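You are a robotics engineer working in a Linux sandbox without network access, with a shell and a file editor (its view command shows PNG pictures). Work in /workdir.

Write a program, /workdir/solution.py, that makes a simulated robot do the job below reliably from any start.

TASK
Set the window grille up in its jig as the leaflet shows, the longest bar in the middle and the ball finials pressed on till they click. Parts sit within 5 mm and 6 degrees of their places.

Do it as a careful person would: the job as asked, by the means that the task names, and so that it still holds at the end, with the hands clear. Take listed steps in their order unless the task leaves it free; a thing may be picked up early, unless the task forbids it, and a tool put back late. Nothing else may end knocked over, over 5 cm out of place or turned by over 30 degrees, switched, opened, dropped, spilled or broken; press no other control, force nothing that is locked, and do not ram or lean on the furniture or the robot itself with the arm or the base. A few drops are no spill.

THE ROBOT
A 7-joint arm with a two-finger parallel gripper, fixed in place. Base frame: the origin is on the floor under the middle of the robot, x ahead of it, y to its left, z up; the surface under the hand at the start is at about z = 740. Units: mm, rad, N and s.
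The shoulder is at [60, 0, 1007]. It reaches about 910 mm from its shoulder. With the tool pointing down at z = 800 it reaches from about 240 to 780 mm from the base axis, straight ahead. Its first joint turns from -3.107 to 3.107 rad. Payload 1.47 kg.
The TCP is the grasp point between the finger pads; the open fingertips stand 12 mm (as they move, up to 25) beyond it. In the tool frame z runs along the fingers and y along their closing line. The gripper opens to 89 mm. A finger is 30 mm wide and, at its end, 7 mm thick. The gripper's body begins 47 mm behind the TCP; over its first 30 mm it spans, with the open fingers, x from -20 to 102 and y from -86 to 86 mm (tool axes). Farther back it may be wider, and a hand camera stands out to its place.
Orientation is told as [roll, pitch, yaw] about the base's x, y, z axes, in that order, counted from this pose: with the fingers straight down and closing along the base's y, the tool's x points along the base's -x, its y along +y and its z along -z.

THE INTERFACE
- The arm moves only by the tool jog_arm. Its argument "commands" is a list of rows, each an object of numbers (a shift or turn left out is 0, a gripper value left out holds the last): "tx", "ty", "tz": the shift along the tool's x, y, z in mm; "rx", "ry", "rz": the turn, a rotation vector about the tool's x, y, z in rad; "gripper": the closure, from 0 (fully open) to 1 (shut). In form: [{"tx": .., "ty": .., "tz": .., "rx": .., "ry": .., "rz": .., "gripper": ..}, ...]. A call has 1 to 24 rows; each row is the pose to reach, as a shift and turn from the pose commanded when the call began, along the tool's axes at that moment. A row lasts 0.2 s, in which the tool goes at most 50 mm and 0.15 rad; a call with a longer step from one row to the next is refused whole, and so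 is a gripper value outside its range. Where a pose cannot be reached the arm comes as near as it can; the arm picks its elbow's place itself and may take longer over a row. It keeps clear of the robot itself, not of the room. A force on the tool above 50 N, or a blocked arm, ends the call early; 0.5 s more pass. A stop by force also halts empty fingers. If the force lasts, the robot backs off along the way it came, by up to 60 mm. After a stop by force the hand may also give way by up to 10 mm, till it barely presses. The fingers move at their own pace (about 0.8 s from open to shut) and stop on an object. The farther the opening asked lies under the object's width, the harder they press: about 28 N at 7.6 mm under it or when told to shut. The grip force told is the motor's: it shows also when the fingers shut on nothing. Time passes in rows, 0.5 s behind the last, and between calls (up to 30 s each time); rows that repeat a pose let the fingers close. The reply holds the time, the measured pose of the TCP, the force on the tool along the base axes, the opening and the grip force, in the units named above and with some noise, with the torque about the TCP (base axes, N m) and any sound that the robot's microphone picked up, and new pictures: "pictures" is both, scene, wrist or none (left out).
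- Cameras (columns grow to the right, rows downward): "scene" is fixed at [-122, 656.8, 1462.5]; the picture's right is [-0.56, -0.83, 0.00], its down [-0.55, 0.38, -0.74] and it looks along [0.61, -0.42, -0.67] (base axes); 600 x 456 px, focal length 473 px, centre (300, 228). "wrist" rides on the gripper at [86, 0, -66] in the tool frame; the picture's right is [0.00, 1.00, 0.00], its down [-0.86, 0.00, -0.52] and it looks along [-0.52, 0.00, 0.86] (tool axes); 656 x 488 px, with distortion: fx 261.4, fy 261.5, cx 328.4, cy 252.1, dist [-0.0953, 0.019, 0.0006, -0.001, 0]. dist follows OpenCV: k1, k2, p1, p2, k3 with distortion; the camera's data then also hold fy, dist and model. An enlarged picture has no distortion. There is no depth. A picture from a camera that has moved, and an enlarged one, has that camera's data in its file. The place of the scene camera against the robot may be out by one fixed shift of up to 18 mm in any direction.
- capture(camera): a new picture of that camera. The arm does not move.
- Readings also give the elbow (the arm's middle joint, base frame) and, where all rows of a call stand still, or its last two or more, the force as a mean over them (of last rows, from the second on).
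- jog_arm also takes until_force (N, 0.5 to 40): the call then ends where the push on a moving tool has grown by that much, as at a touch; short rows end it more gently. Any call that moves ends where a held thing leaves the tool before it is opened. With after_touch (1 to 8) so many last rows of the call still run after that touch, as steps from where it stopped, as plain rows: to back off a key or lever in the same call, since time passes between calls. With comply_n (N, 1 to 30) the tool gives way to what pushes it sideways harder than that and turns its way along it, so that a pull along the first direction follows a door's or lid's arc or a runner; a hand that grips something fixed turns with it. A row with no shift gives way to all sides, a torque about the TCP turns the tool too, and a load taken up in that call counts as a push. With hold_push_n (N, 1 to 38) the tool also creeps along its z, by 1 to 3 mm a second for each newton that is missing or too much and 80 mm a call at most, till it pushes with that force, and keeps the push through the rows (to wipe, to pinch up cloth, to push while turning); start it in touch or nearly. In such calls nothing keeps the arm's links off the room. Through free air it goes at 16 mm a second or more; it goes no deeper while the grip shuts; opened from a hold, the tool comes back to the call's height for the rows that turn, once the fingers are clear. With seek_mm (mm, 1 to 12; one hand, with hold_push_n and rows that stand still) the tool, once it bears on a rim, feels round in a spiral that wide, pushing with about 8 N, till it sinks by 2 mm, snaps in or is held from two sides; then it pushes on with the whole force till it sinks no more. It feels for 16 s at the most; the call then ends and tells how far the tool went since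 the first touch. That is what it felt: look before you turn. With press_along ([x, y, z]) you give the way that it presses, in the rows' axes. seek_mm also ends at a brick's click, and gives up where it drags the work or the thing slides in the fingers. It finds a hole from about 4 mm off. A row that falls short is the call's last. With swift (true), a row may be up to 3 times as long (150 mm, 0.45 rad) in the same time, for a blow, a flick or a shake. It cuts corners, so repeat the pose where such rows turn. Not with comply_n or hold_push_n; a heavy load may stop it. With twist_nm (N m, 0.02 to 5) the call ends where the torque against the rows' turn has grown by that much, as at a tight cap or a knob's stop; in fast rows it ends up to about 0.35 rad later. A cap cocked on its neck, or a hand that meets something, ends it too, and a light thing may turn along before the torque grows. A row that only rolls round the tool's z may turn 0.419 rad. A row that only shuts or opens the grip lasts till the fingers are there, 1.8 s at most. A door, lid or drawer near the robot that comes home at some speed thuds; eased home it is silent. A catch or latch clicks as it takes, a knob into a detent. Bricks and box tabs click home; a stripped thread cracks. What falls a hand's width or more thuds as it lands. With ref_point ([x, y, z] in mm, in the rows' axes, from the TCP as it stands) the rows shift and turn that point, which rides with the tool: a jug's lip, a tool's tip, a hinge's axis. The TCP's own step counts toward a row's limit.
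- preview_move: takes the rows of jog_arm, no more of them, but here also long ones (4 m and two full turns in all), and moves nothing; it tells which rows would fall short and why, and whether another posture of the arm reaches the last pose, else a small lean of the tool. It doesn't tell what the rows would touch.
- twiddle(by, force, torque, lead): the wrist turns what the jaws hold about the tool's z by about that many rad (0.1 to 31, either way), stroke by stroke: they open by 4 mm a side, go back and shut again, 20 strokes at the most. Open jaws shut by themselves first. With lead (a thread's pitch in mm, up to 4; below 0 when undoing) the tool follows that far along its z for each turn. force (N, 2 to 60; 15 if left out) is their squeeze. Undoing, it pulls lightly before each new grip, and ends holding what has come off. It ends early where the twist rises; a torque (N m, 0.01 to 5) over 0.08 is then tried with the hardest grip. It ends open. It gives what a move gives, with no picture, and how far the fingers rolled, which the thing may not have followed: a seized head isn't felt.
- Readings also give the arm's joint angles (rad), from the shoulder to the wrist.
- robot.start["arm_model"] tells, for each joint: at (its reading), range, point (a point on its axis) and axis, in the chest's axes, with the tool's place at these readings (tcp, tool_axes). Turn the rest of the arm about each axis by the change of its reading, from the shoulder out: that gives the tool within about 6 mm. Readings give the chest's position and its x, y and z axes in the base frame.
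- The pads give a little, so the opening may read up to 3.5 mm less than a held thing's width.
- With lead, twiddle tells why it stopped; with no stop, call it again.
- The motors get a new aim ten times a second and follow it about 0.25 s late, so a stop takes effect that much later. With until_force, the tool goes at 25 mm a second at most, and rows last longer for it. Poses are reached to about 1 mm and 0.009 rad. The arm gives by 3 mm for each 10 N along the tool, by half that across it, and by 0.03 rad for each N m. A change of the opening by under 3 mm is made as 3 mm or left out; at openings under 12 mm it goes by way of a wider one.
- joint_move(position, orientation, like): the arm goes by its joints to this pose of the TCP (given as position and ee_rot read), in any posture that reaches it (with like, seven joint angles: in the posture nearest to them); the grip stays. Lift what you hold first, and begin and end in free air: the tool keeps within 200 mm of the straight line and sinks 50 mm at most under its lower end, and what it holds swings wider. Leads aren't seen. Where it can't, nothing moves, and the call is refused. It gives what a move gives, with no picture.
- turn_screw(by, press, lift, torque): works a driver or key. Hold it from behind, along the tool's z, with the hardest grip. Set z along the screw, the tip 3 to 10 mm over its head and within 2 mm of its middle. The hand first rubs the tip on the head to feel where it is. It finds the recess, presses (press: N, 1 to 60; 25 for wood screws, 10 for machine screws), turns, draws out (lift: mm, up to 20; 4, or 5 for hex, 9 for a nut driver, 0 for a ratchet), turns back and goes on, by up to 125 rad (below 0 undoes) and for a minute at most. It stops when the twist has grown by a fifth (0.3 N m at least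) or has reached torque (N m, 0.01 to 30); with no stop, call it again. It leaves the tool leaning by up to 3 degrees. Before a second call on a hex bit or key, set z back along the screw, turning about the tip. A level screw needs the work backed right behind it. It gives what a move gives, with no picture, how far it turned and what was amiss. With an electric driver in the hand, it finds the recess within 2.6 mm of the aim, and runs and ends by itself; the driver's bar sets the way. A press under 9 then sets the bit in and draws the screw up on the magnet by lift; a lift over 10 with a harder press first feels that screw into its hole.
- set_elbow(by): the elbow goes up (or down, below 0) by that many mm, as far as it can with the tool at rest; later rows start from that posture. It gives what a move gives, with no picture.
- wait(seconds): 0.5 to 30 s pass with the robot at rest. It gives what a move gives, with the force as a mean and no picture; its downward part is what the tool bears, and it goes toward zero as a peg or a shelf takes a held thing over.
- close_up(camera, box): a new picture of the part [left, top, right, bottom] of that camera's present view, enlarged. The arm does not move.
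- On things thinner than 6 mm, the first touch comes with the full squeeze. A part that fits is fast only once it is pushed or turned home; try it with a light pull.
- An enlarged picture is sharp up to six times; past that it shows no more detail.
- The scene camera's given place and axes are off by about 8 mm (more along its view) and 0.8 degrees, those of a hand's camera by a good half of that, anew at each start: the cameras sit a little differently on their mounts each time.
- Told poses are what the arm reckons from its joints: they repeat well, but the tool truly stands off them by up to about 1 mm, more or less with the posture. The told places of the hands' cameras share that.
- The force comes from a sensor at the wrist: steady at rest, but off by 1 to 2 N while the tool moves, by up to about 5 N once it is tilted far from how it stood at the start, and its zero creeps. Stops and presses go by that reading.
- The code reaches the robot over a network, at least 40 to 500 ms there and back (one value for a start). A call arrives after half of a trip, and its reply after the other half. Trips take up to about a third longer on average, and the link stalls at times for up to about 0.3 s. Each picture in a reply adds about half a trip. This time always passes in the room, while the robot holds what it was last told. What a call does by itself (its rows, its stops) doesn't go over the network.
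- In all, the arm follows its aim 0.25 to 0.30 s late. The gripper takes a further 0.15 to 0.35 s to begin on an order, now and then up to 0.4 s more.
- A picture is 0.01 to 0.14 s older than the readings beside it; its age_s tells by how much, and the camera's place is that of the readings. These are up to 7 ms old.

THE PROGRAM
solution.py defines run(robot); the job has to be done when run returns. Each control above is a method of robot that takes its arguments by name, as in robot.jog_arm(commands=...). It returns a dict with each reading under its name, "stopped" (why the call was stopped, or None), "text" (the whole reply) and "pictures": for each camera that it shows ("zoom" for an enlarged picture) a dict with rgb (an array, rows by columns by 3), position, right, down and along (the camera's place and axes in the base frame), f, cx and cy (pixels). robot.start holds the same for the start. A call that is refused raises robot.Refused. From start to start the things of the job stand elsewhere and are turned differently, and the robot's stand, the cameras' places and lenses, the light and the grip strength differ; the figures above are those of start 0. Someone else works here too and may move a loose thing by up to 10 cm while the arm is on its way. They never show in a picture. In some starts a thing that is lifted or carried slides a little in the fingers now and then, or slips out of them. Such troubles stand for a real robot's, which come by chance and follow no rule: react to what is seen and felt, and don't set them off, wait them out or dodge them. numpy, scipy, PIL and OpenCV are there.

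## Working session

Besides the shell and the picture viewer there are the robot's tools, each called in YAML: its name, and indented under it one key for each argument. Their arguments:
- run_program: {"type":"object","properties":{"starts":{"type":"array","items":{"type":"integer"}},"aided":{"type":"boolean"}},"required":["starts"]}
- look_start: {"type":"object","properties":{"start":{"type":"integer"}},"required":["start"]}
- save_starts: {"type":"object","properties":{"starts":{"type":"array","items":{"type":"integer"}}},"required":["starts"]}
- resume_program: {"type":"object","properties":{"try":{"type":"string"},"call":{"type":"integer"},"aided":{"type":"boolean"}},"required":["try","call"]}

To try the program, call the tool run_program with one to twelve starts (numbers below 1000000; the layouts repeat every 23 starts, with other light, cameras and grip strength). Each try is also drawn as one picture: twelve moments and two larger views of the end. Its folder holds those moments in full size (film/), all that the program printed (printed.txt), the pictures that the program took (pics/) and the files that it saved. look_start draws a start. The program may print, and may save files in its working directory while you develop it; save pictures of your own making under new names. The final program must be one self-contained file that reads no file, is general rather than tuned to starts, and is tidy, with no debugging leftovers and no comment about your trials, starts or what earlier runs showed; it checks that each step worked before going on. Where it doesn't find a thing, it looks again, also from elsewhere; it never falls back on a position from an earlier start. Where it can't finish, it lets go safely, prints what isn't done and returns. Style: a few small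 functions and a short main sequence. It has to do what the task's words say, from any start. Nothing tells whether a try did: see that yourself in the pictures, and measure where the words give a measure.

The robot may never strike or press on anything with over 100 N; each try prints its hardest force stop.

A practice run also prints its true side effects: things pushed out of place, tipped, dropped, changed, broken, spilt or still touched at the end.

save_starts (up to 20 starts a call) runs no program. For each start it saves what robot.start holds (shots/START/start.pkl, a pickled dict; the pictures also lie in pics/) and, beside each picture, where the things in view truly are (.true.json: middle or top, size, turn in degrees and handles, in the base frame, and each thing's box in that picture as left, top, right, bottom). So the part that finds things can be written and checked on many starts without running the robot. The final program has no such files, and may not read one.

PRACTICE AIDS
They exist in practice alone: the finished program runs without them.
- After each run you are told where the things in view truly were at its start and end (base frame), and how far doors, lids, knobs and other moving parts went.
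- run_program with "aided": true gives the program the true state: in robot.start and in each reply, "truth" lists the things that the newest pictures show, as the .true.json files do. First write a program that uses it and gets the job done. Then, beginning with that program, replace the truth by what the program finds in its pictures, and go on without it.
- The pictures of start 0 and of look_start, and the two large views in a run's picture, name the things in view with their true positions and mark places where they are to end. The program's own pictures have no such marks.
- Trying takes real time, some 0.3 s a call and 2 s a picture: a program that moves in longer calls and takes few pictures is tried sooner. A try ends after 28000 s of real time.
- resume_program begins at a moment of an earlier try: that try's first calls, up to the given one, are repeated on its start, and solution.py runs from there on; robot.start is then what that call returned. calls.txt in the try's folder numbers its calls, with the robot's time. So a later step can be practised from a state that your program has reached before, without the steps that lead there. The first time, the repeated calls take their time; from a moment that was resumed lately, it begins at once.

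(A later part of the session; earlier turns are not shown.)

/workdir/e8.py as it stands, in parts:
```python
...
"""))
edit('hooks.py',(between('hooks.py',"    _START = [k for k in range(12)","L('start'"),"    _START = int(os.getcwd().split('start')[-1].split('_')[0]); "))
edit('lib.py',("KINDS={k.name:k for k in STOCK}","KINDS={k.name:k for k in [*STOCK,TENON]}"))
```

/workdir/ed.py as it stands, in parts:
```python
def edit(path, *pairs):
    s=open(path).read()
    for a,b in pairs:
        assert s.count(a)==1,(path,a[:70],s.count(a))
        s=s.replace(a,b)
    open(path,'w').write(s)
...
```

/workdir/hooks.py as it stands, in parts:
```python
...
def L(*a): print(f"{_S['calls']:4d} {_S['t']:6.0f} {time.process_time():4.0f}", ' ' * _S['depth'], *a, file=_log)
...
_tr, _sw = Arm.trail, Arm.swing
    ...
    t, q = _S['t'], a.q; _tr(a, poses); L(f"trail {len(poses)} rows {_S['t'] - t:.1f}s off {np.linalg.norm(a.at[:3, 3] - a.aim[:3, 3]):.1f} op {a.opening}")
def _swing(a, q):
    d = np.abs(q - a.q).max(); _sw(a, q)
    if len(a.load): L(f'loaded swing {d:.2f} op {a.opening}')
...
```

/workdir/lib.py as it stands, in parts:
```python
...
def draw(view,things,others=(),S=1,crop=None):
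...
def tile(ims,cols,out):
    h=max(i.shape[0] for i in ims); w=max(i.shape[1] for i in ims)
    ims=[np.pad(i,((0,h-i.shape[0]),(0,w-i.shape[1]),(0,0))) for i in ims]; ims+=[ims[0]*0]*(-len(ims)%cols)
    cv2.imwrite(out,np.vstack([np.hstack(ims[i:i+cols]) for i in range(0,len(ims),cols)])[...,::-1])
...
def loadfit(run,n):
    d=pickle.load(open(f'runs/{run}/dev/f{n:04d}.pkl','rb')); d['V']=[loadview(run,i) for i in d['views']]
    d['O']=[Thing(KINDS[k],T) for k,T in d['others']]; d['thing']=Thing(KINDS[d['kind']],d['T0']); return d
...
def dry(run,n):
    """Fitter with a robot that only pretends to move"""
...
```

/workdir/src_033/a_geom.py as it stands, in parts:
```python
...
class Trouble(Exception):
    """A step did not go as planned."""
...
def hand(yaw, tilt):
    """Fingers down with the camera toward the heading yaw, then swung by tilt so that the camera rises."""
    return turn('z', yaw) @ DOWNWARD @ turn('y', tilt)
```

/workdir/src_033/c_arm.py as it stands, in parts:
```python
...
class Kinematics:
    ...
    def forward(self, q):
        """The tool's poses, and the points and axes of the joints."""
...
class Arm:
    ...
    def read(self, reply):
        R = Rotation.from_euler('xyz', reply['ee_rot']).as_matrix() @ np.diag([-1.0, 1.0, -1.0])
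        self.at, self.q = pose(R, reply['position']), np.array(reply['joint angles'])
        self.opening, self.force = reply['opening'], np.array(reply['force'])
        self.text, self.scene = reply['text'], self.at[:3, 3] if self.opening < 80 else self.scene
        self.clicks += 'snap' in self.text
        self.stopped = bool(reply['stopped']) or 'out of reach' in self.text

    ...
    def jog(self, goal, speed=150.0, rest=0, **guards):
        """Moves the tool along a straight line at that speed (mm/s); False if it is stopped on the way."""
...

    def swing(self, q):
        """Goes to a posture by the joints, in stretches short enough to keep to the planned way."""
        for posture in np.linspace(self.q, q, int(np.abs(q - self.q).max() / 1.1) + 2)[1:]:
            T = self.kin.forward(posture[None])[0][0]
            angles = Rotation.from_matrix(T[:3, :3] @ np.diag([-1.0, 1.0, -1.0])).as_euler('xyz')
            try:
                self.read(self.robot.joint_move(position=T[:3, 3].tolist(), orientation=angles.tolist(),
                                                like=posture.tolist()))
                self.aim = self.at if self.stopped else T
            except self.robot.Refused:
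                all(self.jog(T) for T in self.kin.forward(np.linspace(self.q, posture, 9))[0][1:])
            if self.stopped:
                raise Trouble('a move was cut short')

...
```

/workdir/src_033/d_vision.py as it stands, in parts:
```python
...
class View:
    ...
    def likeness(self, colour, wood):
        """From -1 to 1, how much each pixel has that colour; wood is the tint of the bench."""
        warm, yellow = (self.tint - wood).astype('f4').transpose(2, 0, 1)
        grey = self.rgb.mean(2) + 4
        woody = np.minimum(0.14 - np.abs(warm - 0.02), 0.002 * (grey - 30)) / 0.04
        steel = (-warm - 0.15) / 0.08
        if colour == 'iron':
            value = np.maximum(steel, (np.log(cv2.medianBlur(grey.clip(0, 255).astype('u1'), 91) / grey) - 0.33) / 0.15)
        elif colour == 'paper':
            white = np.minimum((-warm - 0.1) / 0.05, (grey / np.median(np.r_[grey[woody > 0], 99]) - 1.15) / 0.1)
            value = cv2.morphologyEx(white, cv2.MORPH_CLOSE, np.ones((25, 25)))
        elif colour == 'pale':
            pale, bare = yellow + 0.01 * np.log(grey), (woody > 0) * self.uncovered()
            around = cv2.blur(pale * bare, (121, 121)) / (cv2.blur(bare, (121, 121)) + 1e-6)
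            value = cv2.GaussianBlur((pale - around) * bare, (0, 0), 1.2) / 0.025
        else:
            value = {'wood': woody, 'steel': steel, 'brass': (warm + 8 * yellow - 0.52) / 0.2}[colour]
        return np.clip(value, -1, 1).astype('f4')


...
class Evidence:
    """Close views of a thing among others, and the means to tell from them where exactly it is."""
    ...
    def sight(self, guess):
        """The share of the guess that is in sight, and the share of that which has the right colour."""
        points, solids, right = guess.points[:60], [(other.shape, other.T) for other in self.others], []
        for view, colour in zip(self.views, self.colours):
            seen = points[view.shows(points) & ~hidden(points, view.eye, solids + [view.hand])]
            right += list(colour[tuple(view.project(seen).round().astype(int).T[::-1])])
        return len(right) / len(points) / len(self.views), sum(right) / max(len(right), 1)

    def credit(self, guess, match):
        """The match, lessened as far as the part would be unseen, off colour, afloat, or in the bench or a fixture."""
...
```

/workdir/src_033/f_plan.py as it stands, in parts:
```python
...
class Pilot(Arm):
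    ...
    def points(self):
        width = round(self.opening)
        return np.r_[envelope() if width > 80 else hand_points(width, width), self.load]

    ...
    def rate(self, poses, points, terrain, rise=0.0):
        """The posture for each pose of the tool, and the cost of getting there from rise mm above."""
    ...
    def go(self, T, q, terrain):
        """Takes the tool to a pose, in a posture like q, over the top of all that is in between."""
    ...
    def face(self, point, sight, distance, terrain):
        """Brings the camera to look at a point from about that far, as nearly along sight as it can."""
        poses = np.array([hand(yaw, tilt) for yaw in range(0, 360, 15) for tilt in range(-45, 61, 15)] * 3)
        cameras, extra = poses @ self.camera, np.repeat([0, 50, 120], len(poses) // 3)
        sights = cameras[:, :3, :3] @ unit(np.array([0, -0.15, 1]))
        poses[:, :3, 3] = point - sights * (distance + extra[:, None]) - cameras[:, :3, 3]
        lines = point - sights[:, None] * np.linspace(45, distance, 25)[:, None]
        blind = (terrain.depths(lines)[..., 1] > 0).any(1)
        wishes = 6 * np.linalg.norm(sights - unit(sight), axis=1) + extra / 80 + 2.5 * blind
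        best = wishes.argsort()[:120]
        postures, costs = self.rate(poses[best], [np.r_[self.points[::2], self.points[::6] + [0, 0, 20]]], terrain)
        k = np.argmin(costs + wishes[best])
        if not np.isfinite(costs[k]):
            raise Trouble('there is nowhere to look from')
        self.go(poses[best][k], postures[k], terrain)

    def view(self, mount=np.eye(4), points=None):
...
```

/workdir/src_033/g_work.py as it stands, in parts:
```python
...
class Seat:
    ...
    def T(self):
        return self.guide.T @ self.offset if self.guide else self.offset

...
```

run_program:
  starts: [20,43,38,39,40,41,42,44]

```text
start 20: the program ran to its end; ended at 2499 s after 1423 calls; force stops 0; side effects: none; picture: runs/033_start20/film.png
truly, at the start (base frame, mm): punched rail middle [693.0, 85.0, 766.0], turned -45.0 degrees; punched rail middle [733.0, 131.0, 766.0], turned -47.0 degrees; punched rail middle [775.0, 173.0, 766.0], turned -43.0 degrees; short square bar middle [372.0, 554.0, 844.0], turned -45.0 degrees; medium square bar middle [270.0, 656.0, 857.0], turned -45.0 degrees; long square bar middle [236.0, 690.0, 869.0], turned -45.0 degrees; medium square bar middle [304.0, 622.0, 857.0], turned -45.0 degrees; short square bar middle [338.0, 588.0, 844.0], turned -45.0 degrees; knuckled sleeve middle [227.0, 586.0, 770.0], turned -105.0 degrees; knuckled sleeve middle [495.0, 654.0, 770.0], turned 31.0 degrees; knuckled sleeve middle [439.0, 474.0, 770.0], turned -116.0 degrees; scroll ring middle [184.0, 543.0, 763.0], turned -133.0 degrees; scroll ring middle [227.0, 299.0, 763.0], turned -170.0 degrees; scroll ring middle [240.0, 247.0, 763.0], turned 56.0 degrees; scroll ring middle [205.0, 528.0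, 763.0], turned 109.0 degrees; ball finial middle [308.0, 363.0, 750.0], turned 15.0 degrees
truly, at the end (base frame, mm): punched rail middle [467.0, 325.0, 788.0], turned -45.0 degrees; punched rail middle [468.0, 325.0, 856.0], turned -45.0 degrees; punched rail middle [467.0, 325.0, 910.0], turned -45.0 degrees; short square bar middle [549.0, 243.0, 845.0], turned -135.0 degrees; medium square bar middle [426.0, 366.0, 857.0], turned 45.0 degrees; long square bar middle [467.0, 325.0, 869.0], turned -45.0 degrees; medium square bar middle [508.0, 284.0, 857.0], turned -136.0 degrees; short square bar middle [385.0, 407.0, 844.0], turned -135.0 degrees; knuckled sleeve middle [466.0, 325.0, 822.0], turned -14.0 degrees; knuckled sleeve middle [385.0, 407.0, 822.0], turned -145.0 degrees; knuckled sleeve middle [549.0, 243.0, 822.0], turned -132.0 degrees; scroll ring middle [406.0, 387.0, 883.0], turned -45.0 degrees; scroll ring middle [489.0, 305.0, 883.0], turned 135.0 degrees; scroll ring middle [530.0, 263.0, 883.0], turned -45.0 degrees; scroll ring middle [447.0, 347.0, 883.0], turned -45.0 degrees; ball finial middle [467.0, 325.0, 991.0], turned -60.0 degrees
Trying again: the finial has slipped out.

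start 43: the program ran to its end; ended at 3354 s after 1867 calls; force stops 0; side effects: none; picture: runs/033_start43/film.png
truly, at the start (base frame, mm): punched rail middle [693.0, 85.0, 766.0], turned -45.0 degrees; punched rail middle [733.0, 131.0, 766.0], turned -47.0 degrees; punched rail middle [775.0, 173.0, 766.0], turned -43.0 degrees; short square bar middle [372.0, 554.0, 844.0], turned -45.0 degrees; medium square bar middle [270.0, 656.0, 857.0], turned -45.0 degrees; long square bar middle [236.0, 690.0, 869.0], turned -45.0 degrees; medium square bar middle [304.0, 622.0, 857.0], turned -45.0 degrees; short square bar middle [338.0, 588.0, 844.0], turned -45.0 degrees; knuckled sleeve middle [227.0, 586.0, 770.0], turned -105.0 degrees; knuckled sleeve middle [495.0, 654.0, 770.0], turned 31.0 degrees; knuckled sleeve middle [439.0, 474.0, 770.0], turned -116.0 degrees; scroll ring middle [184.0, 543.0, 763.0], turned -133.0 degrees; scroll ring middle [227.0, 299.0, 763.0], turned -170.0 degrees; scroll ring middle [240.0, 247.0, 763.0], turned 56.0 degrees; scroll ring middle [205.0, 528.0, 763.0], turned 109.0 degrees; ball finial middle [308.0, 363.0, 750.0], turned 15.0 degrees
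truly, at the end (base frame, mm): punched rail middle [467.0, 326.0, 788.0], turned 135.0 degrees; punched rail middle [467.0, 326.0, 856.0], turned 135.0 degrees; punched rail middle [467.0, 325.0, 910.0], turned -45.0 degrees; short square bar middle [549.0, 243.0, 844.0], turned -135.0 degrees; medium square bar middle [426.0, 366.0, 857.0], turned 45.0 degrees; long square bar middle [467.0, 325.0, 869.0], turned -45.0 degrees; medium square bar middle [508.0, 284.0, 857.0], turned -135.0 degrees; short square bar middle [384.0, 407.0, 844.0], turned -135.0 degrees; knuckled sleeve middle [385.0, 408.0, 822.0], turned 66.0 degrees; knuckled sleeve middle [467.0, 326.0, 822.0], turned 95.0 degrees; knuckled sleeve middle [549.0, 243.0, 822.0], turned 60.0 degrees; scroll ring middle [406.0, 387.0, 883.0], turned -44.0 degrees; scroll ring middle [487.0, 305.0, 883.0], turned 135.0 degrees; scroll ring middle [529.0, 263.0, 883.0], turned -44.0 degrees; scroll ring middle [447.0, 346.0, 883.0], turned -44.0 degrees; ball finial middle [467.0, 325.0, 991.0], turned 124.0 degrees
Trying again: the short bar has slipped out.
Trying again: the sleeve has slipped out.
Trying again: the sleeve has slipped out.
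Trying again: a move was cut short.
Trying again: a move was cut short.

start 38: the program ran to its end; ended at 2730 s after 1460 calls; force stops 0; side effects: none; picture: runs/033_start38/film.png
truly, at the start (base frame, mm): punched rail middle [500.0, -330.0, 766.0], turned -90.0 degrees; punched rail middle [555.0, -330.0, 766.0], turned -90.0 degrees; punched rail middle [620.0, -333.0, 766.0], turned -93.0 degrees; short square bar middle [605.0, 229.0, 844.0], turned -90.0 degrees; medium square bar middle [605.0, 373.0, 857.0], turned -90.0 degrees; long square bar middle [605.0, 421.0, 869.0], turned -90.0 degrees; medium square bar middle [605.0, 325.0, 857.0], turned -90.0 degrees; short square bar middle [605.0, 277.0, 844.0], turned -90.0 degrees; knuckled sleeve middle [566.0, 139.0, 770.0], turned 164.0 degrees; knuckled sleeve middle [539.0, 530.0, 770.0], turned -60.0 degrees; knuckled sleeve middle [335.0, 270.0, 770.0], turned 167.0 degrees; scroll ring middle [435.0, 170.0, 748.0], turned -99.0 degrees; scroll ring middle [460.0, 449.0, 763.0], turned 20.0 degrees; scroll ring middle [651.0, 282.0, 763.0], turned -125.0 degrees; scroll ring middle [343.0, 335.0, 763.0], turned 125.0 degrees; ball finial middle [432.0, 110.0, 750.0], turned -14.0 degrees
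truly, at the end (base frame, mm): punched rail middle [510.0, 0.0, 910.0], turned 90.0 degrees; punched rail middle [510.0, 0.0, 856.0], turned 90.0 degrees; punched rail middle [510.0, 0.0, 788.0], turned -90.0 degrees; short square bar middle [510.0, -116.0, 844.0], turned 180.0 degrees; medium square bar middle [510.0, 58.0, 857.0], turned 179.0 degrees; long square bar middle [510.0, 0.0, 869.0], turned 0.0 degrees; medium square bar middle [510.0, -58.0, 857.0], turned -180.0 degrees; short square bar middle [510.0, 116.0, 844.0], turned -180.0 degrees; knuckled sleeve middle [510.0, 115.0, 822.0], turned -105.0 degrees; knuckled sleeve middle [510.0, -1.0, 822.0], turned -125.0 degrees; knuckled sleeve middle [511.0, -116.0, 822.0], turned 69.0 degrees; scroll ring middle [511.0, 88.0, 883.0], turned 90.0 degrees; scroll ring middle [510.0, -87.0, 883.0], turned -89.0 degrees; scroll ring middle [509.0, 30.0, 883.0], turned -90.0 degrees; scroll ring middle [510.0, -29.0, 883.0], turned -91.0 degrees; ball finial middle [510.0, 0.0, 991.0], turned -105.0 degrees
Trying again: a move was cut short.

start 39: the program ran to its end; ended at 3147 s after 1878 calls; force stops 0; side effects: none; picture: runs/033_start39/film.png
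truly, at the start (base frame, mm): punched rail middle [595.0, -480.0, 766.0], turned -88.0 degrees; punched rail middle [655.0, -480.0, 766.0], turned -90.0 degrees; punched rail middle [698.0, -484.0, 766.0], turned -91.0 degrees; short square bar middle [705.0, 79.0, 844.0], turned -90.0 degrees; medium square bar middle [705.0, 223.0, 857.0], turned -90.0 degrees; long square bar middle [705.0, 271.0, 869.0], turned -90.0 degrees; medium square bar middle [705.0, 175.0, 857.0], turned -90.0 degrees; short square bar middle [705.0, 127.0, 844.0], turned -90.0 degrees; knuckled sleeve middle [668.0, 236.0, 770.0], turned 121.0 degrees; knuckled sleeve middle [633.0, 121.0, 770.0], turned 48.0 degrees; knuckled sleeve middle [745.0, -218.0, 770.0], turned 88.0 degrees; scroll ring middle [594.0, 316.0, 763.0], turned 65.0 degrees; scroll ring middle [726.0, 30.0, 763.0], turned 166.0 degrees; scroll ring middle [501.0, 120.0, 777.0], turned -124.0 degrees; scroll ring middle [399.0, 58.0, 763.0], turned 141.0 degrees; ball finial middle [442.0, -283.0, 750.0], turned -167.0 degrees
truly, at the end (base frame, mm): punched rail middle [610.0, -151.0, 788.0], turned -90.0 degrees; punched rail middle [610.0, -151.0, 910.0], turned 90.0 degrees; punched rail middle [610.0, -150.0, 856.0], turned -90.0 degrees; short square bar middle [610.0, -266.0, 844.0], turned -180.0 degrees; medium square bar middle [610.0, -93.0, 857.0], turned 0.0 degrees; long square bar middle [610.0, -150.0, 869.0], turned -90.0 degrees; medium square bar middle [610.0, -208.0, 857.0], turned -180.0 degrees; short square bar middle [610.0, -34.0, 844.0], turned -180.0 degrees; knuckled sleeve middle [610.0, -35.0, 822.0], turned 24.0 degrees; knuckled sleeve middle [610.0, -150.0, 822.0], turned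 137.0 degrees; knuckled sleeve middle [609.0, -266.0, 822.0], turned 149.0 degrees; scroll ring middle [609.0, -237.0, 883.0], turned -89.0 degrees; scroll ring middle [610.0, -121.0, 883.0], turned -89.0 degrees; scroll ring middle [610.0, -63.0, 883.0], turned -90.0 degrees; scroll ring middle [610.0, -179.0, 883.0], turned 91.0 degrees; ball finial middle [610.0, -208.0, 966.0], turned -89.0 degrees
Trying again: the long bar has slipped out.
Trying again: the fingers missed the rail.
Trying again: the ring has slipped out.
Trying again: the finial has slipped out.

start 40: the program ran to its end; ended at 2862 s after 1397 calls; force stops 0; side effects: none; picture: runs/033_start40/film.png
truly, at the start (base frame, mm): punched rail middle [500.0, -380.0, 766.0], turned -90.0 degrees; punched rail middle [555.0, -380.0, 766.0], turned -90.0 degrees; punched rail middle [610.0, -380.0, 766.0], turned -90.0 degrees; short square bar middle [605.0, 179.0, 844.0], turned -90.0 degrees; medium square bar middle [605.0, 323.0, 857.0], turned -90.0 degrees; long square bar middle [605.0, 371.0, 869.0], turned -90.0 degrees; medium square bar middle [605.0, 275.0, 857.0], turned -90.0 degrees; short square bar middle [605.0, 227.0, 844.0], turned -90.0 degrees; knuckled sleeve middle [446.0, 173.0, 770.0], turned -128.0 degrees; knuckled sleeve middle [670.0, 153.0, 770.0], turned -129.0 degrees; knuckled sleeve middle [396.0, 20.0, 770.0], turned 129.0 degrees; scroll ring middle [455.0, 388.0, 763.0], turned -49.0 degrees; scroll ring middle [649.0, 67.0, 763.0], turned -4.0 degrees; scroll ring middle [583.0, -155.0, 748.0], turned 61.0 degrees; scroll ring middle [431.0, 443.0, 763.0], turned -21.0 degrees; ball finial middle [664.0, -93.0, 750.0],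 turned -179.0 degrees
truly, at the end (base frame, mm): punched rail middle [510.0, -51.0, 788.0], turned -90.0 degrees; punched rail middle [510.0, -51.0, 910.0], turned -90.0 degrees; punched rail middle [510.0, -51.0, 856.0], turned -90.0 degrees; short square bar middle [510.0, -166.0, 844.0], turned -180.0 degrees; medium square bar middle [510.0, 7.0, 857.0], turned -179.0 degrees; long square bar middle [511.0, -50.0, 870.0], turned -90.0 degrees; medium square bar middle [510.0, -108.0, 857.0], turned 180.0 degrees; short square bar middle [510.0, 66.0, 844.0], turned 180.0 degrees; knuckled sleeve middle [510.0, -167.0, 822.0], turned 130.0 degrees; knuckled sleeve middle [511.0, 66.0, 822.0], turned -41.0 degrees; knuckled sleeve middle [511.0, -50.0, 822.0], turned 52.0 degrees; scroll ring middle [510.0, -80.0, 883.0], turned -91.0 degrees; scroll ring middle [511.0, -137.0, 883.0], turned -90.0 degrees; scroll ring middle [511.0, 35.0, 883.0], turned -91.0 degrees; scroll ring middle [511.0, -22.0, 883.0], turned 89.0 degrees; ball finial middle [510.0, 66.0, 941.0], turned 0.0 degrees
Trying again: the ring has slipped out.
Trying again: the finial is not where it was.

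start 41: the program ran to its end; ended at 2174 s after 1262 calls; force stops 0; side effects: none; picture: runs/033_start41/film.png
truly, at the start (base frame, mm): punched rail middle [511.0, -478.0, 766.0], turned -93.0 degrees; punched rail middle [555.0, -480.0, 766.0], turned -90.0 degrees; punched rail middle [595.0, -479.0, 766.0], turned -90.0 degrees; short square bar middle [605.0, 79.0, 844.0], turned -90.0 degrees; medium square bar middle [605.0, 223.0, 857.0], turned -90.0 degrees; long square bar middle [605.0, 271.0, 869.0], turned -90.0 degrees; medium square bar middle [605.0, 175.0, 857.0], turned -90.0 degrees; short square bar middle [605.0, 127.0, 844.0], turned -90.0 degrees; knuckled sleeve middle [717.0, -71.0, 770.0], turned -92.0 degrees; knuckled sleeve middle [374.0, -226.0, 770.0], turned 4.0 degrees; knuckled sleeve middle [322.0, 46.0, 770.0], turned 73.0 degrees; scroll ring middle [439.0, 109.0, 763.0], turned -27.0 degrees; scroll ring middle [601.0, -19.0, 763.0], turned 24.0 degrees; scroll ring middle [553.0, 293.0, 763.0], turned 122.0 degrees; scroll ring middle [305.0, -97.0, 763.0], turned 102.0 degrees; ball finial middle [425.0, -145.0, 750.0], turned 141.0 degrees
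truly, at the end (base frame, mm): punched rail middle [510.0, -150.0, 788.0], turned -90.0 degrees; punched rail middle [510.0, -151.0, 856.0], turned 90.0 degrees; punched rail middle [511.0, -152.0, 910.0], turned 90.0 degrees; short square bar middle [510.0, -267.0, 845.0], turned 180.0 degrees; medium square bar middle [510.0, -93.0, 857.0], turned 180.0 degrees; long square bar middle [510.0, -151.0, 870.0], turned -90.0 degrees; medium square bar middle [510.0, -209.0, 857.0], turned 180.0 degrees; short square bar middle [511.0, -35.0, 845.0], turned 180.0 degrees; knuckled sleeve middle [511.0, -34.0, 822.0], turned 32.0 degrees; knuckled sleeve middle [510.0, -151.0, 822.0], turned -41.0 degrees; knuckled sleeve middle [510.0, -267.0, 822.0], turned -11.0 degrees; scroll ring middle [511.0, -179.0, 883.0], turned -90.0 degrees; scroll ring middle [511.0, -237.0, 883.0], turned -90.0 degrees; scroll ring middle [510.0, -66.0, 883.0], turned 90.0 degrees; scroll ring middle [511.0, -123.0, 883.0], turned -90.0 degrees; ball finial middle [510.0, -267.0, 941.0], turned -90.0 degrees

start 42: the program ran to its end; ended at 3962 s after 2046 calls; force stops 0; side effects: none; picture: runs/033_start42/film.png
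truly, at the start (base frame, mm): punched rail middle [700.0, 93.0, 766.0], turned -45.0 degrees; punched rail middle [732.0, 124.0, 766.0], turned -45.0 degrees; punched rail middle [773.0, 167.0, 766.0], turned -46.0 degrees; short square bar middle [372.0, 554.0, 844.0], turned -45.0 degrees; medium square bar middle [270.0, 656.0, 857.0], turned -45.0 degrees; long square bar middle [236.0, 690.0, 869.0], turned -45.0 degrees; medium square bar middle [304.0, 622.0, 857.0], turned -45.0 degrees; short square bar middle [338.0, 588.0, 844.0], turned -45.0 degrees; knuckled sleeve middle [121.0, 644.0, 770.0], turned 115.0 degrees; knuckled sleeve middle [216.0, 503.0, 770.0], turned -152.0 degrees; knuckled sleeve middle [614.0, 321.0, 770.0], turned 114.0 degrees; scroll ring middle [274.0, 776.0, 763.0], turned 79.0 degrees; scroll ring middle [426.0, 236.0, 763.0], turned 126.0 degrees; scroll ring middle [240.0, 271.0, 763.0], turned -179.0 degrees; scroll ring middle [398.0, 620.0, 763.0], turned 62.0 degrees; ball finial middle [452.0, 158.0, 750.0], turned -38.0 degrees
truly, at the end (base frame, mm): punched rail middle [700.0, 93.0, 766.0], turned -45.0 degrees; punched rail middle [732.0, 124.0, 766.0], turned -45.0 degrees; punched rail middle [466.0, 326.0, 788.0], turned -45.0 degrees; short square bar middle [549.0, 243.0, 844.0], turned -135.0 degrees; medium square bar middle [270.0, 656.0, 857.0], turned -45.0 degrees; long square bar middle [236.0, 690.0, 869.0], turned -45.0 degrees; medium square bar middle [304.0, 622.0, 857.0], turned -45.0 degrees; short square bar middle [338.0, 589.0, 844.0], turned -47.0 degrees; knuckled sleeve middle [121.0, 644.0, 770.0], turned 115.0 degrees; knuckled sleeve middle [216.0, 503.0, 770.0], turned -152.0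 degrees; scroll ring middle [274.0, 776.0, 763.0], turned 79.0 degrees; scroll ring middle [426.0, 236.0, 763.0], turned 126.0 degrees; scroll ring middle [240.0, 271.0, 763.0], turned -179.0 degrees; scroll ring middle [398.0, 620.0, 763.0], turned 62.0 degrees; ball finial middle [452.0, 158.0, 750.0], turned -38.0 degrees; ball finial middle [516.0, -4.0, 750.0], turned 137.0 degrees
Trying again: the short bar has slipped out.
Trying again: there is nowhere to look from.
Trying again: there is nowhere to look from.
Trying again: there is nowhere to look from.
Trying again: there is nowhere to look from.
Trying again: there is nowhere to look from.
Trying again: there is nowhere to look from.
Trying again: there is nowhere to look from.
Trying again: there is nowhere to look from.
Trying again: there is nowhere to look from.
Trying again: there is nowhere to look from.
Trying again: there is nowhere to look from.
Stopped, as a short bar could not be set in its place. Not mounted: 5 x finial, 2 x rail, 4 x ring, 1 x long bar, 2 x medium bar, 1 x short bar, 3 x sleeve.

start 44: the program ran to its end; ended at 2202 s after 1353 calls; force stops 0; side effects: none; picture: runs/033_start44/film.png
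truly, at the start (base frame, mm): punched rail middle [500.0, -480.0, 766.0], turned -90.0 degrees; punched rail middle [564.0, -481.0, 766.0], turned -86.0 degrees; punched rail middle [610.0, -480.0, 766.0], turned -90.0 degrees; short square bar middle [605.0, 79.0, 844.0], turned -90.0 degrees; medium square bar middle [605.0, 223.0, 857.0], turned -90.0 degrees; long square bar middle [605.0, 271.0, 869.0], turned -90.0 degrees; medium square bar middle [605.0, 175.0, 857.0], turned -90.0 degrees; short square bar middle [605.0, 127.0, 844.0], turned -90.0 degrees; knuckled sleeve middle [488.0, 349.0, 770.0], turned -65.0 degrees; knuckled sleeve middle [601.0, -33.0, 770.0], turned 91.0 degrees; knuckled sleeve middle [379.0, -176.0, 770.0], turned -100.0 degrees; scroll ring middle [419.0, 341.0, 763.0], turned -124.0 degrees; scroll ring middle [309.0, -79.0, 763.0], turned -63.0 degrees; scroll ring middle [545.0, 325.0, 763.0], turned -38.0 degrees; scroll ring middle [343.0, 51.0, 763.0], turned -179.0 degrees; ball finial middle [591.0, -137.0, 750.0], turned -22.0 degrees
truly, at the end (base frame, mm): punched rail middle [510.0, -150.0, 788.0], turned -90.0 degrees; punched rail middle [510.0, -150.0, 856.0], turned 90.0 degrees; punched rail middle [511.0, -150.0, 910.0], turned 90.0 degrees; short square bar middle [510.0, -266.0, 844.0], turned 180.0 degrees; medium square bar middle [510.0, -92.0, 857.0], turned -180.0 degrees; long square bar middle [511.0, -150.0, 870.0], turned -90.0 degrees; medium square bar middle [510.0, -208.0, 857.0], turned 179.0 degrees; short square bar middle [510.0, -34.0, 845.0], turned 0.0 degrees; knuckled sleeve middle [511.0, -150.0, 822.0], turned 9.0 degrees; knuckled sleeve middle [511.0, -266.0, 822.0],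 turned 6.0 degrees; knuckled sleeve middle [510.0, -33.0, 822.0], turned 20.0 degrees; scroll ring middle [512.0, -237.0, 883.0], turned 90.0 degrees; scroll ring middle [510.0, -62.0, 883.0], turned 90.0 degrees; scroll ring middle [510.0, -122.0, 883.0], turned 89.0 degrees; scroll ring middle [510.0, -179.0, 883.0], turned 90.0 degrees; ball finial middle [511.0, -92.0, 966.0], turned 0.0 degrees
```

```bash
cd /workdir; for s in 20 43 38 39 40 41 42 44; do echo -n "$s:$(grep -c snap runs/033_start$s/dev/log.txt) "; done; echo; python an.py 033 | cut -c1-1800
```

```text
20:5 43:5 38:5 39:5 40:5 41:5 42:0 44:5 
## 033_start20
1009 finial hold#151 m=52/61/62/62/25/23/26 d=[-1.8 -0.1 3.] r=[0.1 3.3 -0.2] op=22.8  | 1016 seek  | 1017 finial ~ jog_arm row 4: it sank and bears z 960.9 F [-1.6, 1.1, 0.5] op 22.8 | 1029 finial press -> False | 1033 TROUBLE in put the finial has slipped out | 1042 TROUBLE in put the finial has slipped out | 1044 lay_down  | 1052 TROUBLE in put the finial has slipped out | 1052 TROUBLE in lay_down the finial has slipped out | 1054 feel_down  | 1102 reject fit#159 finial m=0.24 d=[0.1 -0. | 1102 survey | 1423 end 638 MB t=2499 cpu=241
## 033_start38
684 sleeve ~ jog_arm row 5: the held thing le z 950.3 F [0.0, 0.0, -0.7] op 0.0 | 684 TROUBLE in put a move was cut short | 716 sleeve sits -> False | 725 reject fit#93 sleeve m=0.29 d=[-0. -0.  | 783 reject fit#98 sleeve m=0.27 d=[-0.1 0.  | 783 survey | 1018 ring hold#129 m=62/63/64/66/67/65/50 d=[-2.7 0.7 5.3] r=[-0.3 -0. -0.4] op=16.0  | 1322 REFUSED joint_move it found no way there; nothing moved | 1459 end 632 MB t=2730 cpu=256
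## 033_start39
81 reject fit#3 finial m=0.15 d=[-0.1 0.1  | 107 survey | 410 find_urgent -> [('rail', '[-332.9 -88.3 23.6]'), ('sleeve', '[-68.6 -135.1 29.]')] | 442 find_urgent -> [('rail', '[-332.5 -88.2 22.9]'), ('sleeve', '[-68.1 -134.7 28.3]')] | 457 rail hold#40 m=45/67/56/67/34/22/23 d=[0.5 0.1 -3.7] r=[0.1 0.6 -0.] op=22.0  | 486 find_urgent -> [('sleeve', '[-68.1 -134.7 28.3]')] | 688 long bar ~ jog_arm row 3: the held thing le z 1025.2 F [0.8, 0.0, -1.4] op 0.0 | 690 TROUBLE in take the long bar has slipped out | 752 survey | 897 REFUSED joint_move it found no way there; nothing moved | 981 TROUBLE in take the fingers missed the rail | 1008 survey | 1124 ring hold#125 m=33/70/70/70/70/46/50 d=[0.6 -0.7 8.6] r=[0. 0. 0.1] op=16.1  | 1153 ring ~ jog_arm row 3: the held thing le z 865.2 F [0.1, -0.5, -1.1] op 0.0 | 1155 TROUBLE in take the ring has slipped out | 1183 survey | 1258 ring hold#137 m=51/78/77/77/59/59/61 d=[2.8 -0.3 2.1] r=[0. 0. 0.2] op=16.1  | 1467 finial hold#176 m=67/73/73/73/72/69/67 d=[-1.5 -0.6 0.3] r=[-2.8 -5. 1.9] op=22.0  | 1574 finial ~ jog_arm row 1: the held thing le z 793.6 F [-2.0, -1.6, -1.8] op 0.0 | 1576 TROUBLE in take the finial has slipped out | 1591 survey | 1877 end 646 MB t=3147 cpu=331
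## 033_start40
790 ring ~ jog_arm row 3: the held thing le z 863.6 F [1.1, -0.9, -0.4] op 0.0 | 792 TROUBLE in take the ring has slipped out | 810 survey | 1097 finial hold#152 m=32/52/65/63/64/63/59 d=[-10.1 0.1 5.3] r=[-1.4 0.2 1.3] op=22.1  | 1216 TROUBLE in take the finial is not where it was | 1230 reject fit#173 finial m=0.11 d=[0.1 -1. | 1244 survey | 1397 end 612 MB t=2861 cpu=230
## 033_start41
857 ring hold#123 m=67/66/68/69/70/71/70 d=[-3.7 0.3 5.6] r=[0.2 -0. -0.6] op=15.9  | 1262 end 554 MB t=2173 cpu=198
## 033_start42
179 TROUBLE in examine there is nowhere to look from | 382 TROUBLE in examine there is nowhere to look from | 433 short bar ~ jog_arm row 3: the held thing le z 973.5 F [-1.2, 0.4, 0.2] op 0.0 | 435 TROUBLE in take the short bar has slipped out | 448 TROUBLE in examine there is nowhere to look from | 448 TROUBLE in review there is nowhere to look from | 448 survey | 505 reject fit#45 short bar m=0.63 d=[-0. 0 | 505 survey | 562 reject fit#46 short bar m=0.64 d=[0. -0 | 562 survey | 611 TROUBLE in examine there is nowhere to look from | 702 TROUBLE in examine there is nowhere to look from | 702 TROUBLE in examine there is nowhere to look from | 926 TROUBLE in examine there is nowhere to look from | 926 TROUBLE in review there is nowhere to look from | 926 TROUBLE in examine there is nowhere to look from | 1016 TROUBLE in examine there is nowhere to look from | 1016 TROUBLE in examine there is nowhere to look from | 1107 TROUBLE in examine there is nowhere to look from | 1107 TROUBLE in examine there is nowhere to look from | 1236 REFUSED joint_move it found no way there; nothing moved | 1243 short bar ~ jog_arm row 1: the arm was block z 955.7 F [-1.0, 0.6, 1.3] op 88.8 | 1243 TROUBLE in examine a move was cut short | 1243 TROUBLE in review a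 move was cut short | 1243 TROUBLE in examine there is nowhere to look from | 1332 TROUBLE in examine there is nowhere to look from | 1332 TROUBLE in examine there is nowhere to look from | 1421 TROUBLE in examine there is nowhere to look from | 1421 TROUBLE in examine there is nowhere to look from | 1643 TROUBLE in examine there is nowhere to look from | 1643 TROUBLE in review there is nowhere to look from | 1643 TROUBLE in examine there is nowhere to look from | 1733 TROUBLE in examine there is nowhere to look from | 1733 TROUBLE i
## 033_start43
434 short bar ~ jog_arm row 3: the held thing le z 974.0 F [0.0, 0.0, 0.1] op 0.0 | 436 TROUBLE in take the short bar has slipped out | 548 survey | 764 sleeve ~ jog_arm row 3: the held thing le z 876.0 F [-0.7, 0.6, 0.0] op 0.0 | 766 TROUBLE in take the sleeve has slipped out | 817 survey | 892 sleeve ~ jog_arm row 3: the held thing le z 877.7 F [0.0, -1.4, -1.0] op 0.0 | 894 TROUBLE in take the sleeve has slipped out | 953 survey | 1549 finial ~ jog_arm row 4: the held thing le z 837.4 F [-0.5, 0.0, -0.1] op 0.0 | 1549 TROUBLE in put a move was cut short | 1553 survey | 1718 finial ~ jog_arm row 14: the held thing l heard: thud z 971.1 F [-1.4, 0.9, -0.3] op 0. | 1718 TROUBLE in put a move was cut short | 1722 survey | 1867 end 724 MB t=3354 cpu=328
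## 033_start44
376 find_urgent -> [('finial', '[-137.8 -134.8 10.2]')] | 408 find_urgent -> [('finial', '[-137.9 -134.9 9.6]')] | 1353 end 535 MB t=2202 cpu=220
```

```bash
cd /workdir && grep -n "" runs/033_start42/dev/log.txt | sed -n '/TROUBLE/,$p' | cut -c1-150 | grep -v "credit\|fit#" | head -70
```

```text
58: 179    364   73   TROUBLE in examine there is nowhere to look from
59: 179    364   73  examine long bar [420.5 -96.4 244.3]
63: 193    391   76  examine -> True
64: 193    391   76  examine medium bar [372.6 -95.6 220. ]
68: 201    404   77  examine -> True
69: 201    404   77  examine medium bar [324.5 -95.5 219.3]
73: 213    426   79  examine -> True
74: 213    426   79  examine short bar [228.2 -94.6 194.8]
78: 225    448   81  examine -> True
79: 225    448   81  examine short bar [275.7 -94.8 195.1]
83: 237    471   82  examine -> True
84: 237    471   82  examine sleeve [469.9  19.1  28.9]
87: 254    502   86  examine -> True
88: 254    502   86  examine sleeve [-107.8 -102.1   29.1]
91: 268    531   90  examine -> True
92: 268    531   90  examine sleeve [302.   51.7  28.8]
95: 282    559   94  examine -> True
96: 282    559   94  examine jig [0. 0. 0.]
99: 294    584   98  examine -> True
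100: 294    584   98  examine rail rack [-329.3  -45.8   -0.3]
103: 306    610  100  examine -> True
104: 306    610  100  examine ring cradle [270.8 119.7   1.4]
107: 318    634  104  examine -> True
108: 318    634  104  examine peg board [-290.1  119.5    0.5]
111: 330    660  107  examine -> True
112: 330    660  107  examine bar rack [326.5 -95.5   0.8]
115: 345    689  109  examine -> True
116: 345    689  114  find_urgent -> []
117: 345    689  114  install ==== rail [ 0.  0. 48.]
118: 345    689  116   plans -> 409 best 3.1 held [-3.2 -0.  24.5]
119: 345    689  116   take rail [-325.1 -104.9   50.8] yaw 179 tilt 15
121: 357    716  117    hold#30 m=65/65/66/65/58/53/29 d=[-0.  -0.5  0.2] r=[ 0.1 -0.  -0.2] op=22.1 
122: 357    716  117   take -> op 22.1 held [-3.2 -1.  24.9]
123: 357    716  117   put 
124: 359    724  117    trail 20 rows 5.7s off 0.2 op 22.1
125: 363    727  118    hold#31 m=67/67/66/67/57/48/32 d=[-0.1 -0.   0.2] r=[0.  0.1 0. ] op=22.1 
126: 366    731  119    hold#32 m=64/64/64/64/57/52/32 d=[-0.1  0.   0. ] r=[-0.  -0.1  0. ] op=22.1 
128: 368    735  119    lower [ 3.3  1.  73.2] yaw -180 tilt 15
129: 369    737  119    lower -> True [ 3.6  0.9 72.2] F [ 0.5 -0.7 -1.8]
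130: 372    741  119   sits 
133: 376    747  120   sits -> True
134: 376    747  120  examine ring [ 455.8 -183.1   22.2]
135: 382    757  121   TROUBLE in examine there is nowhere to look from
136: 382    757  124  find_urgent -> []
137: 382    757  124  install ==== short bar [-115.4    0.2  194.9]
138: 382    757  125   plans -> 52 best 0.1 held [  0.    0.  -13.6]
139: 382    757  125   take short bar [227.9 -95.4 178.4] yaw 0 tilt 0
141: 398    787  126    hold#37 m=75/76/75/74/64/59/59 d=[-0.5 -0.1 -0.7] r=[-0.1  0.2  0. ] op=9.9 
142: 398    787  126   take -> op 9.9 held [ -0.3  -0.2 -14.4]
143: 398    787  126   put 
144: 401    796  126    trail 28 rows 7.3s off 0.8 op 9.9
145: 402    798  126    loaded swing 0.32 op 9.9
146: 405    800  126    hold#38 m=77/77/52/76/58/56/53 d=[ 0.8 -0.3  0.8] r=[ 0.1 -0.1 -0. ] op=9.9 
147: 408    804  127    hold#39 m=75/75/53/74/58/52/53 d=[ 0.2 -0.   0.1] r=[ 0.   0.1 -0. ] op=9.9 
149: 410    807  127    lower [-115.5    0.1  181.1] yaw -90 tilt 0
150: 411    811  127    lower -> True [-114.7    0.3  179.8] F [-0.4 -0.6 -0.6]
151: 414    815  127   sits 
154: 420    824  127   sits -> True
155: 420    824  127  install ==== short bar [117.    0.1 194.6]
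156: 420    824  128   plans -> 22 best 0.1 held [  4.5   0.  -13.2]
157: 420    824  128   take short bar [274.  -95.4 178.9] yaw 0 tilt 10
159: 433    848  128      ~ jog_arm row 3: the held thing le z 973.5 F [-1.2, 0.4, 0.2] op 0.0
160: 435    850  128    hold#44 m= d=[-8.9 -0.3 53.1] r=[0. 0. 0.] op=0.0 
161: 435    850  128    TROUBLE in take the short bar has slipped out
162: 435    850  128   recover 
163: 439    856  128   review 250
164: 439    856  128    examine ring [ 455.8 -183.1   22.2]
165: 448    872  129     TROUBLE in examine there is nowhere to look from
166: 448    872  129    TROUBLE in review there is nowhere to look from
167: 448    872  129   survey 
```

```bash
cd /workdir && grep -n "" runs/033_start42/dev/log.txt | sed -n '167,215p' | cut -c1-170; grep -n -B8 -A3 "was block" runs/033_start42/dev/log.txt | cut -c1-170; sed -n '50,58p' runs/033_start42/dev/log.txt | cut -c1-150
```

```text
167: 448    872  129   survey 
168: 493    937  136    best -> short bar [338. 588. 845.]
169: 493    937  136   examine short bar [276.4 -94.8 194.9]
170: 505    964  137    credit 0.41 up 1.00
171: 505    964  137    fit#45 short bar m=0.63 d=[-0.  0.  0.] r=[-0. -0.  0.] 
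172: 505    964  137   examine -> False
173: 505    964  137   survey 
174: 549   1028  144    best -> short bar [340. 587. 845.]
175: 549   1028  144   examine short bar [275.4 -95.3 195.3]
176: 562   1056  146    credit 0.41 up 1.00
177: 562   1056  146    fit#46 short bar m=0.64 d=[ 0.  -0.  -0.2] r=[0. 0. 0.] 
178: 562   1056  146   examine -> False
179: 562   1056  146   survey 
180: 611   1126  153    best -> short bar [ 239. 1094.  744.]
181: 611   1126  153   examine short bar [ 702.4 -291.9    3.9]
182: 611   1126  153    TROUBLE in examine there is nowhere to look from
183: 611   1126  153   recover 
184: 614   1138  153   review 250
185: 614   1138  153    examine ring [ 455.8 -183.1   22.2]
186: 628   1164  158     credit 0.59 up -0.00
187: 628   1164  158     fit#47 ring m=0.51 d=[0. 0. 0.] r=[0. 0. 0.] 
188: 628   1164  158    examine -> True
189: 628   1164  158    examine ring [ 258.1 -159.8   22.7]
190: 635   1176  161     credit 0.61 up 0.00
191: 635   1176  161     fit#48 ring m=0.61 d=[ 0.  0. -0.] r=[ 0.  0. -0.] 
192: 635   1176  161    examine -> True
193: 635   1176  161    examine long bar [420.5 -95.5 244.3]
194: 645   1198  162     credit 0.79 up 1.00
195: 645   1198  162     fit#49 long bar m=0.75 d=[-0. -0.  0.] r=[-0. -0. -0.] 
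196: 645   1198  162     fit#50 tenon m=0.53 d=[-0.1  0.1  0. ] r=[ 0. -0.  0.] 
197: 645   1198  163    examine -> True
198: 645   1198  163    examine medium bar [373.6 -95.7 219. ]
199: 659   1223  164     credit 0.77 up 1.00
200: 659   1223  164     fit#51 medium bar m=0.66 d=[-0.  0. -0.] r=[-0. -0. -0.] 
201: 659   1223  164     fit#52 tenon m=0.45 d=[-0.2  0.3 -0. ] r=[-0. -0.  0.] 
202: 659   1223  164    examine -> True
203: 659   1223  164    examine medium bar [324.4 -95.3 219.3]
204: 671   1246  166     credit 0.74 up 1.00
205: 671   1246  166     fit#53 medium bar m=0.71 d=[-0. -0.  0.] r=[ 0. -0.  0.] 
206: 671   1246  166     fit#54 tenon m=0.55 d=[-0.1  0.1 -0. ] r=[ 0. -0.  0.] 
207: 671   1246  166    examine -> True
208: 671   1246  166    examine sleeve [469.9  19.3  28.7]
209: 687   1276  169     credit 0.53 up 1.00
210: 687   1276  169     fit#55 sleeve m=0.45 d=[ 0. -0.  0.] r=[ 0.  0. -0.] 
211: 687   1276  169    examine -> True
212: 687   1276  169    examine sleeve [302.2  52.   28.9]
213: 702   1305  173     credit 0.50 up 1.00
214: 702   1305  173     fit#56 sleeve m=0.40 d=[0. 0. 0.] r=[-0.  0. -0.] 
215: 702   1305  173    examine -> True
407-1216   2335  316     fit#104 ring m=0.59 d=[-0.  0. -0.] r=[-0. -0.  0.] 
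408-1216   2335  316    examine -> True
409-1216   2335  316    examine ring [-35.   92.5  23. ]
410-1229   2361  319     credit 0.45 up 0.01
411-1229   2361  319     fit#105 ring m=0.40 d=[-0.  0. -0.] r=[-0.  0. -0.] 
412-1229   2361  319    examine -> True
413-1229   2361  319    examine ring [ 455.3 -182.6   22.8]
414-1236   2376  321     REFUSED joint_move it found no way there; nothing moved
415:1243   2385  321       ~ jog_arm row 1: the arm was block z 955.7 F [-1.0, 0.6, 1.3] op 88.8
416-1243   2385  321     TROUBLE in examine a move was cut short
417-1243   2385  321    TROUBLE in review a move was cut short
418-1243   2385  321   examine short bar [ 702.4 -291.9    3.9]
 161    327   69   credit 0.67 up -0.01
 161    327   69   fit#9 ring m=0.58 d=[-0.  0. -0.] r=[-0. -0. -0.] 
 161    327   69  examine -> True
 161    327   69  examine ring [-35.2  92.   23.1]
 173    351   72   credit 0.47 up 0.01
 173    351   72   fit#10 ring m=0.43 d=[ 0. -0. -0.] r=[-0.  0. -0.] 
 173    351   72  examine -> True
 173    351   72  examine ring [ 454.7 -183.    22.7]
 179    364   73   TROUBLE in examine there is nowhere to look from
```

```bash
cd /workdir && export OMP_NUM_THREADS=1 && ls runs/033_start42/dev/s0*.pkl && cat > t74.py <<'E'
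exec(open('lib.py').read())
f=dry('033_start42',420); b=f.bench
ims=[]
for n in (45,46):
    d=loadfit('033_start42',n); t=d['thing']; b.around=lambda x:d['O']
    e=Evidence(t,d['V'],b); print(e.sight(t),e.credit(t,1.0),t.middle,t.foot,t.socketed)
    for v in d['V']: print(Evidence(t,[v],b).sight(t))
    if n==45: ims+=[draw(v,[t],d['O']) for v in d['V']]+[(np.dstack([v.likeness('iron',b.wood)]*3)*127+128).astype('u1') for v in d['V']]
tile([i[::2,::2] for i in ims],4,'v/a.png')
E
python t74.py
```

```text
runs/033_start42/dev/s0345.pkl
runs/033_start42/dev/s0382.pkl
runs/033_start42/dev/s0420.pkl
(0.7333333333333333, np.float64(0.19318181818181818)) 0.551948051948052 [338.8  588.81 843.32] [338.8  588.81 752.81] True
(0.7333333333333333, np.float64(0.18181818181818182))
(0.7333333333333333, np.float64(0.20454545454545456))
(0.7333333333333333, np.float64(0.19318181818181818)) 0.551948051948052 [339.1 588.9 842.7] [339.1 588.9 752.2] True
(0.7333333333333333, np.float64(0.20454545454545456))
(0.7333333333333333, np.float64(0.18181818181818182))
```

View /workdir/v/a.png

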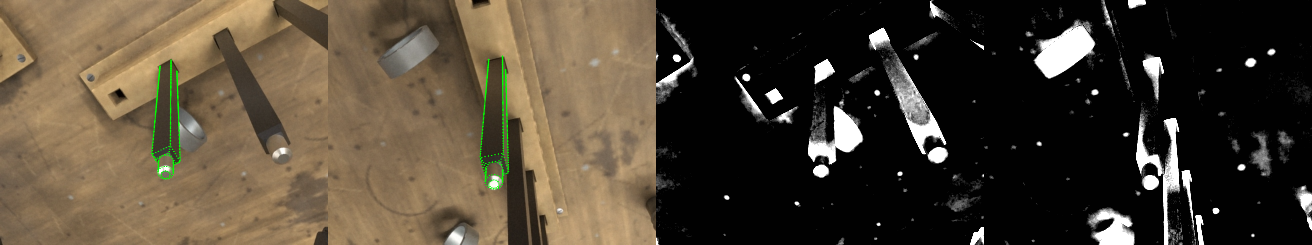

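```bash
cd /workdir && export OMP_NUM_THREADS=1 && python - <<'E'
from ed import *
edit(D,("""            value = np.maximum(steel, (np.log(cv2.medianBlur(grey.clip(0, 255).astype('u1'), 91) / grey) - 0.33) / 0.15)
""","""            small = cv2.resize(grey.clip(1, 255).astype('u1'), None, fx=260 / self.f, fy=260 / self.f)
            value = np.maximum(steel, (np.log(cv2.resize(cv2.medianBlur(small, 91), grey.T.shape) / grey) - 0.33) / 0.15)
"""))
edit(P,('''        """Brings the camera to look at a point from about that far, as nearly along sight as it can."""
        poses = np.array([hand(yaw, tilt) for yaw in range(0, 360, 15) for tilt in range(-45, 61, 15)] * 3)
        cameras, extra = poses @ self.camera, np.repeat([0, 50, 120], len(poses) // 3)
''','''        """Brings the camera to look at a point from about that far and as nearly along sight as it can, if it can."""
        poses = np.array([hand(yaw, tilt) for yaw in range(0, 360, 15) for tilt in range(-45, 61, 15)] * 4)
        cameras, extra = poses @ self.camera, np.repeat([0, 50, 120, 220], len(poses) // 4)
'''),('''        best = wishes.argsort()[:120]
        postures, costs = self.rate(poses[best], [np.r_[self.points[::2], self.points[::6] + [0, 0, 20]]], terrain)
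        k = np.argmin(costs + wishes[best])
        if not np.isfinite(costs[k]):
            raise Trouble('there is nowhere to look from')
        self.go(poses[best][k], postures[k], terrain)
''','''        points, least, choice = np.r_[self.points[::2], self.points[::6] + [0, 0, 20]], np.inf, None
        for batch in np.array_split(wishes.argsort(), 6):
            if wishes[batch[0]] + 2 < least:
                postures, costs = self.rate(poses[batch], [points], terrain)
                k = np.argmin(costs := costs + wishes[batch])
                if costs[k] < least:
                    least, choice = costs[k], (poses[batch[k]], postures[k])
        if choice:
            self.go(*choice, terrain)
'''))
edit(A,("def swing(self, q):","def swing(self, q, stretch=1.1):"),("max() / 1.1) + 2)","max() / stretch) + 2)"),
("""                all(self.jog(T) for T in self.kin.forward(np.linspace(self.q, posture, 9))[0][1:])
""","""                if stretch > 0.1:
                    self.swing(posture, stretch / 4)
                else:
                    self.jog(T)
"""))
s=open('hooks.py').read()
s=s.replace("""def _swing(a, q):
    d = np.abs(q - a.q).max(); _sw(a, q)""","""def _swing(a, q, *x):
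    if x: L('subswing', x, *np.round(a.q, 2).tolist(), '->', *np.round(q, 2).tolist())
    d = np.abs(q - a.q).max(); _sw(a, q, *x)""")
open('hooks.py','w').write(s)
E
awk 'length>120' src/*.py; python t74.py; grep -n "wishes" src/f_plan.py
```

```text
            value = np.maximum(steel, (np.log(cv2.resize(cv2.medianBlur(small, 91), grey.T.shape) / grey) - 0.33) / 0.15)
(0.7333333333333333, np.float64(0.8181818181818182)) 1.0 [338.8  588.81 843.32] [338.8  588.81 752.81] True
(0.7333333333333333, np.float64(0.8409090909090909))
(0.7333333333333333, np.float64(0.7954545454545454))
(0.7333333333333333, np.float64(0.8068181818181818)) 1.0 [339.1 588.9 842.7] [339.1 588.9 752.2] True
(0.7333333333333333, np.float64(0.8636363636363636))
(0.7333333333333333, np.float64(0.75))
168:        wishes = 6 * np.linalg.norm(sights - unit(sight), axis=1) + extra / 80 + 2.5 * blind
170:        for batch in np.array_split(wishes.argsort(), 6):
171:            if wishes[batch[0]] + 2 < least:
173:                k = np.argmin(costs := costs + wishes[batch])
```

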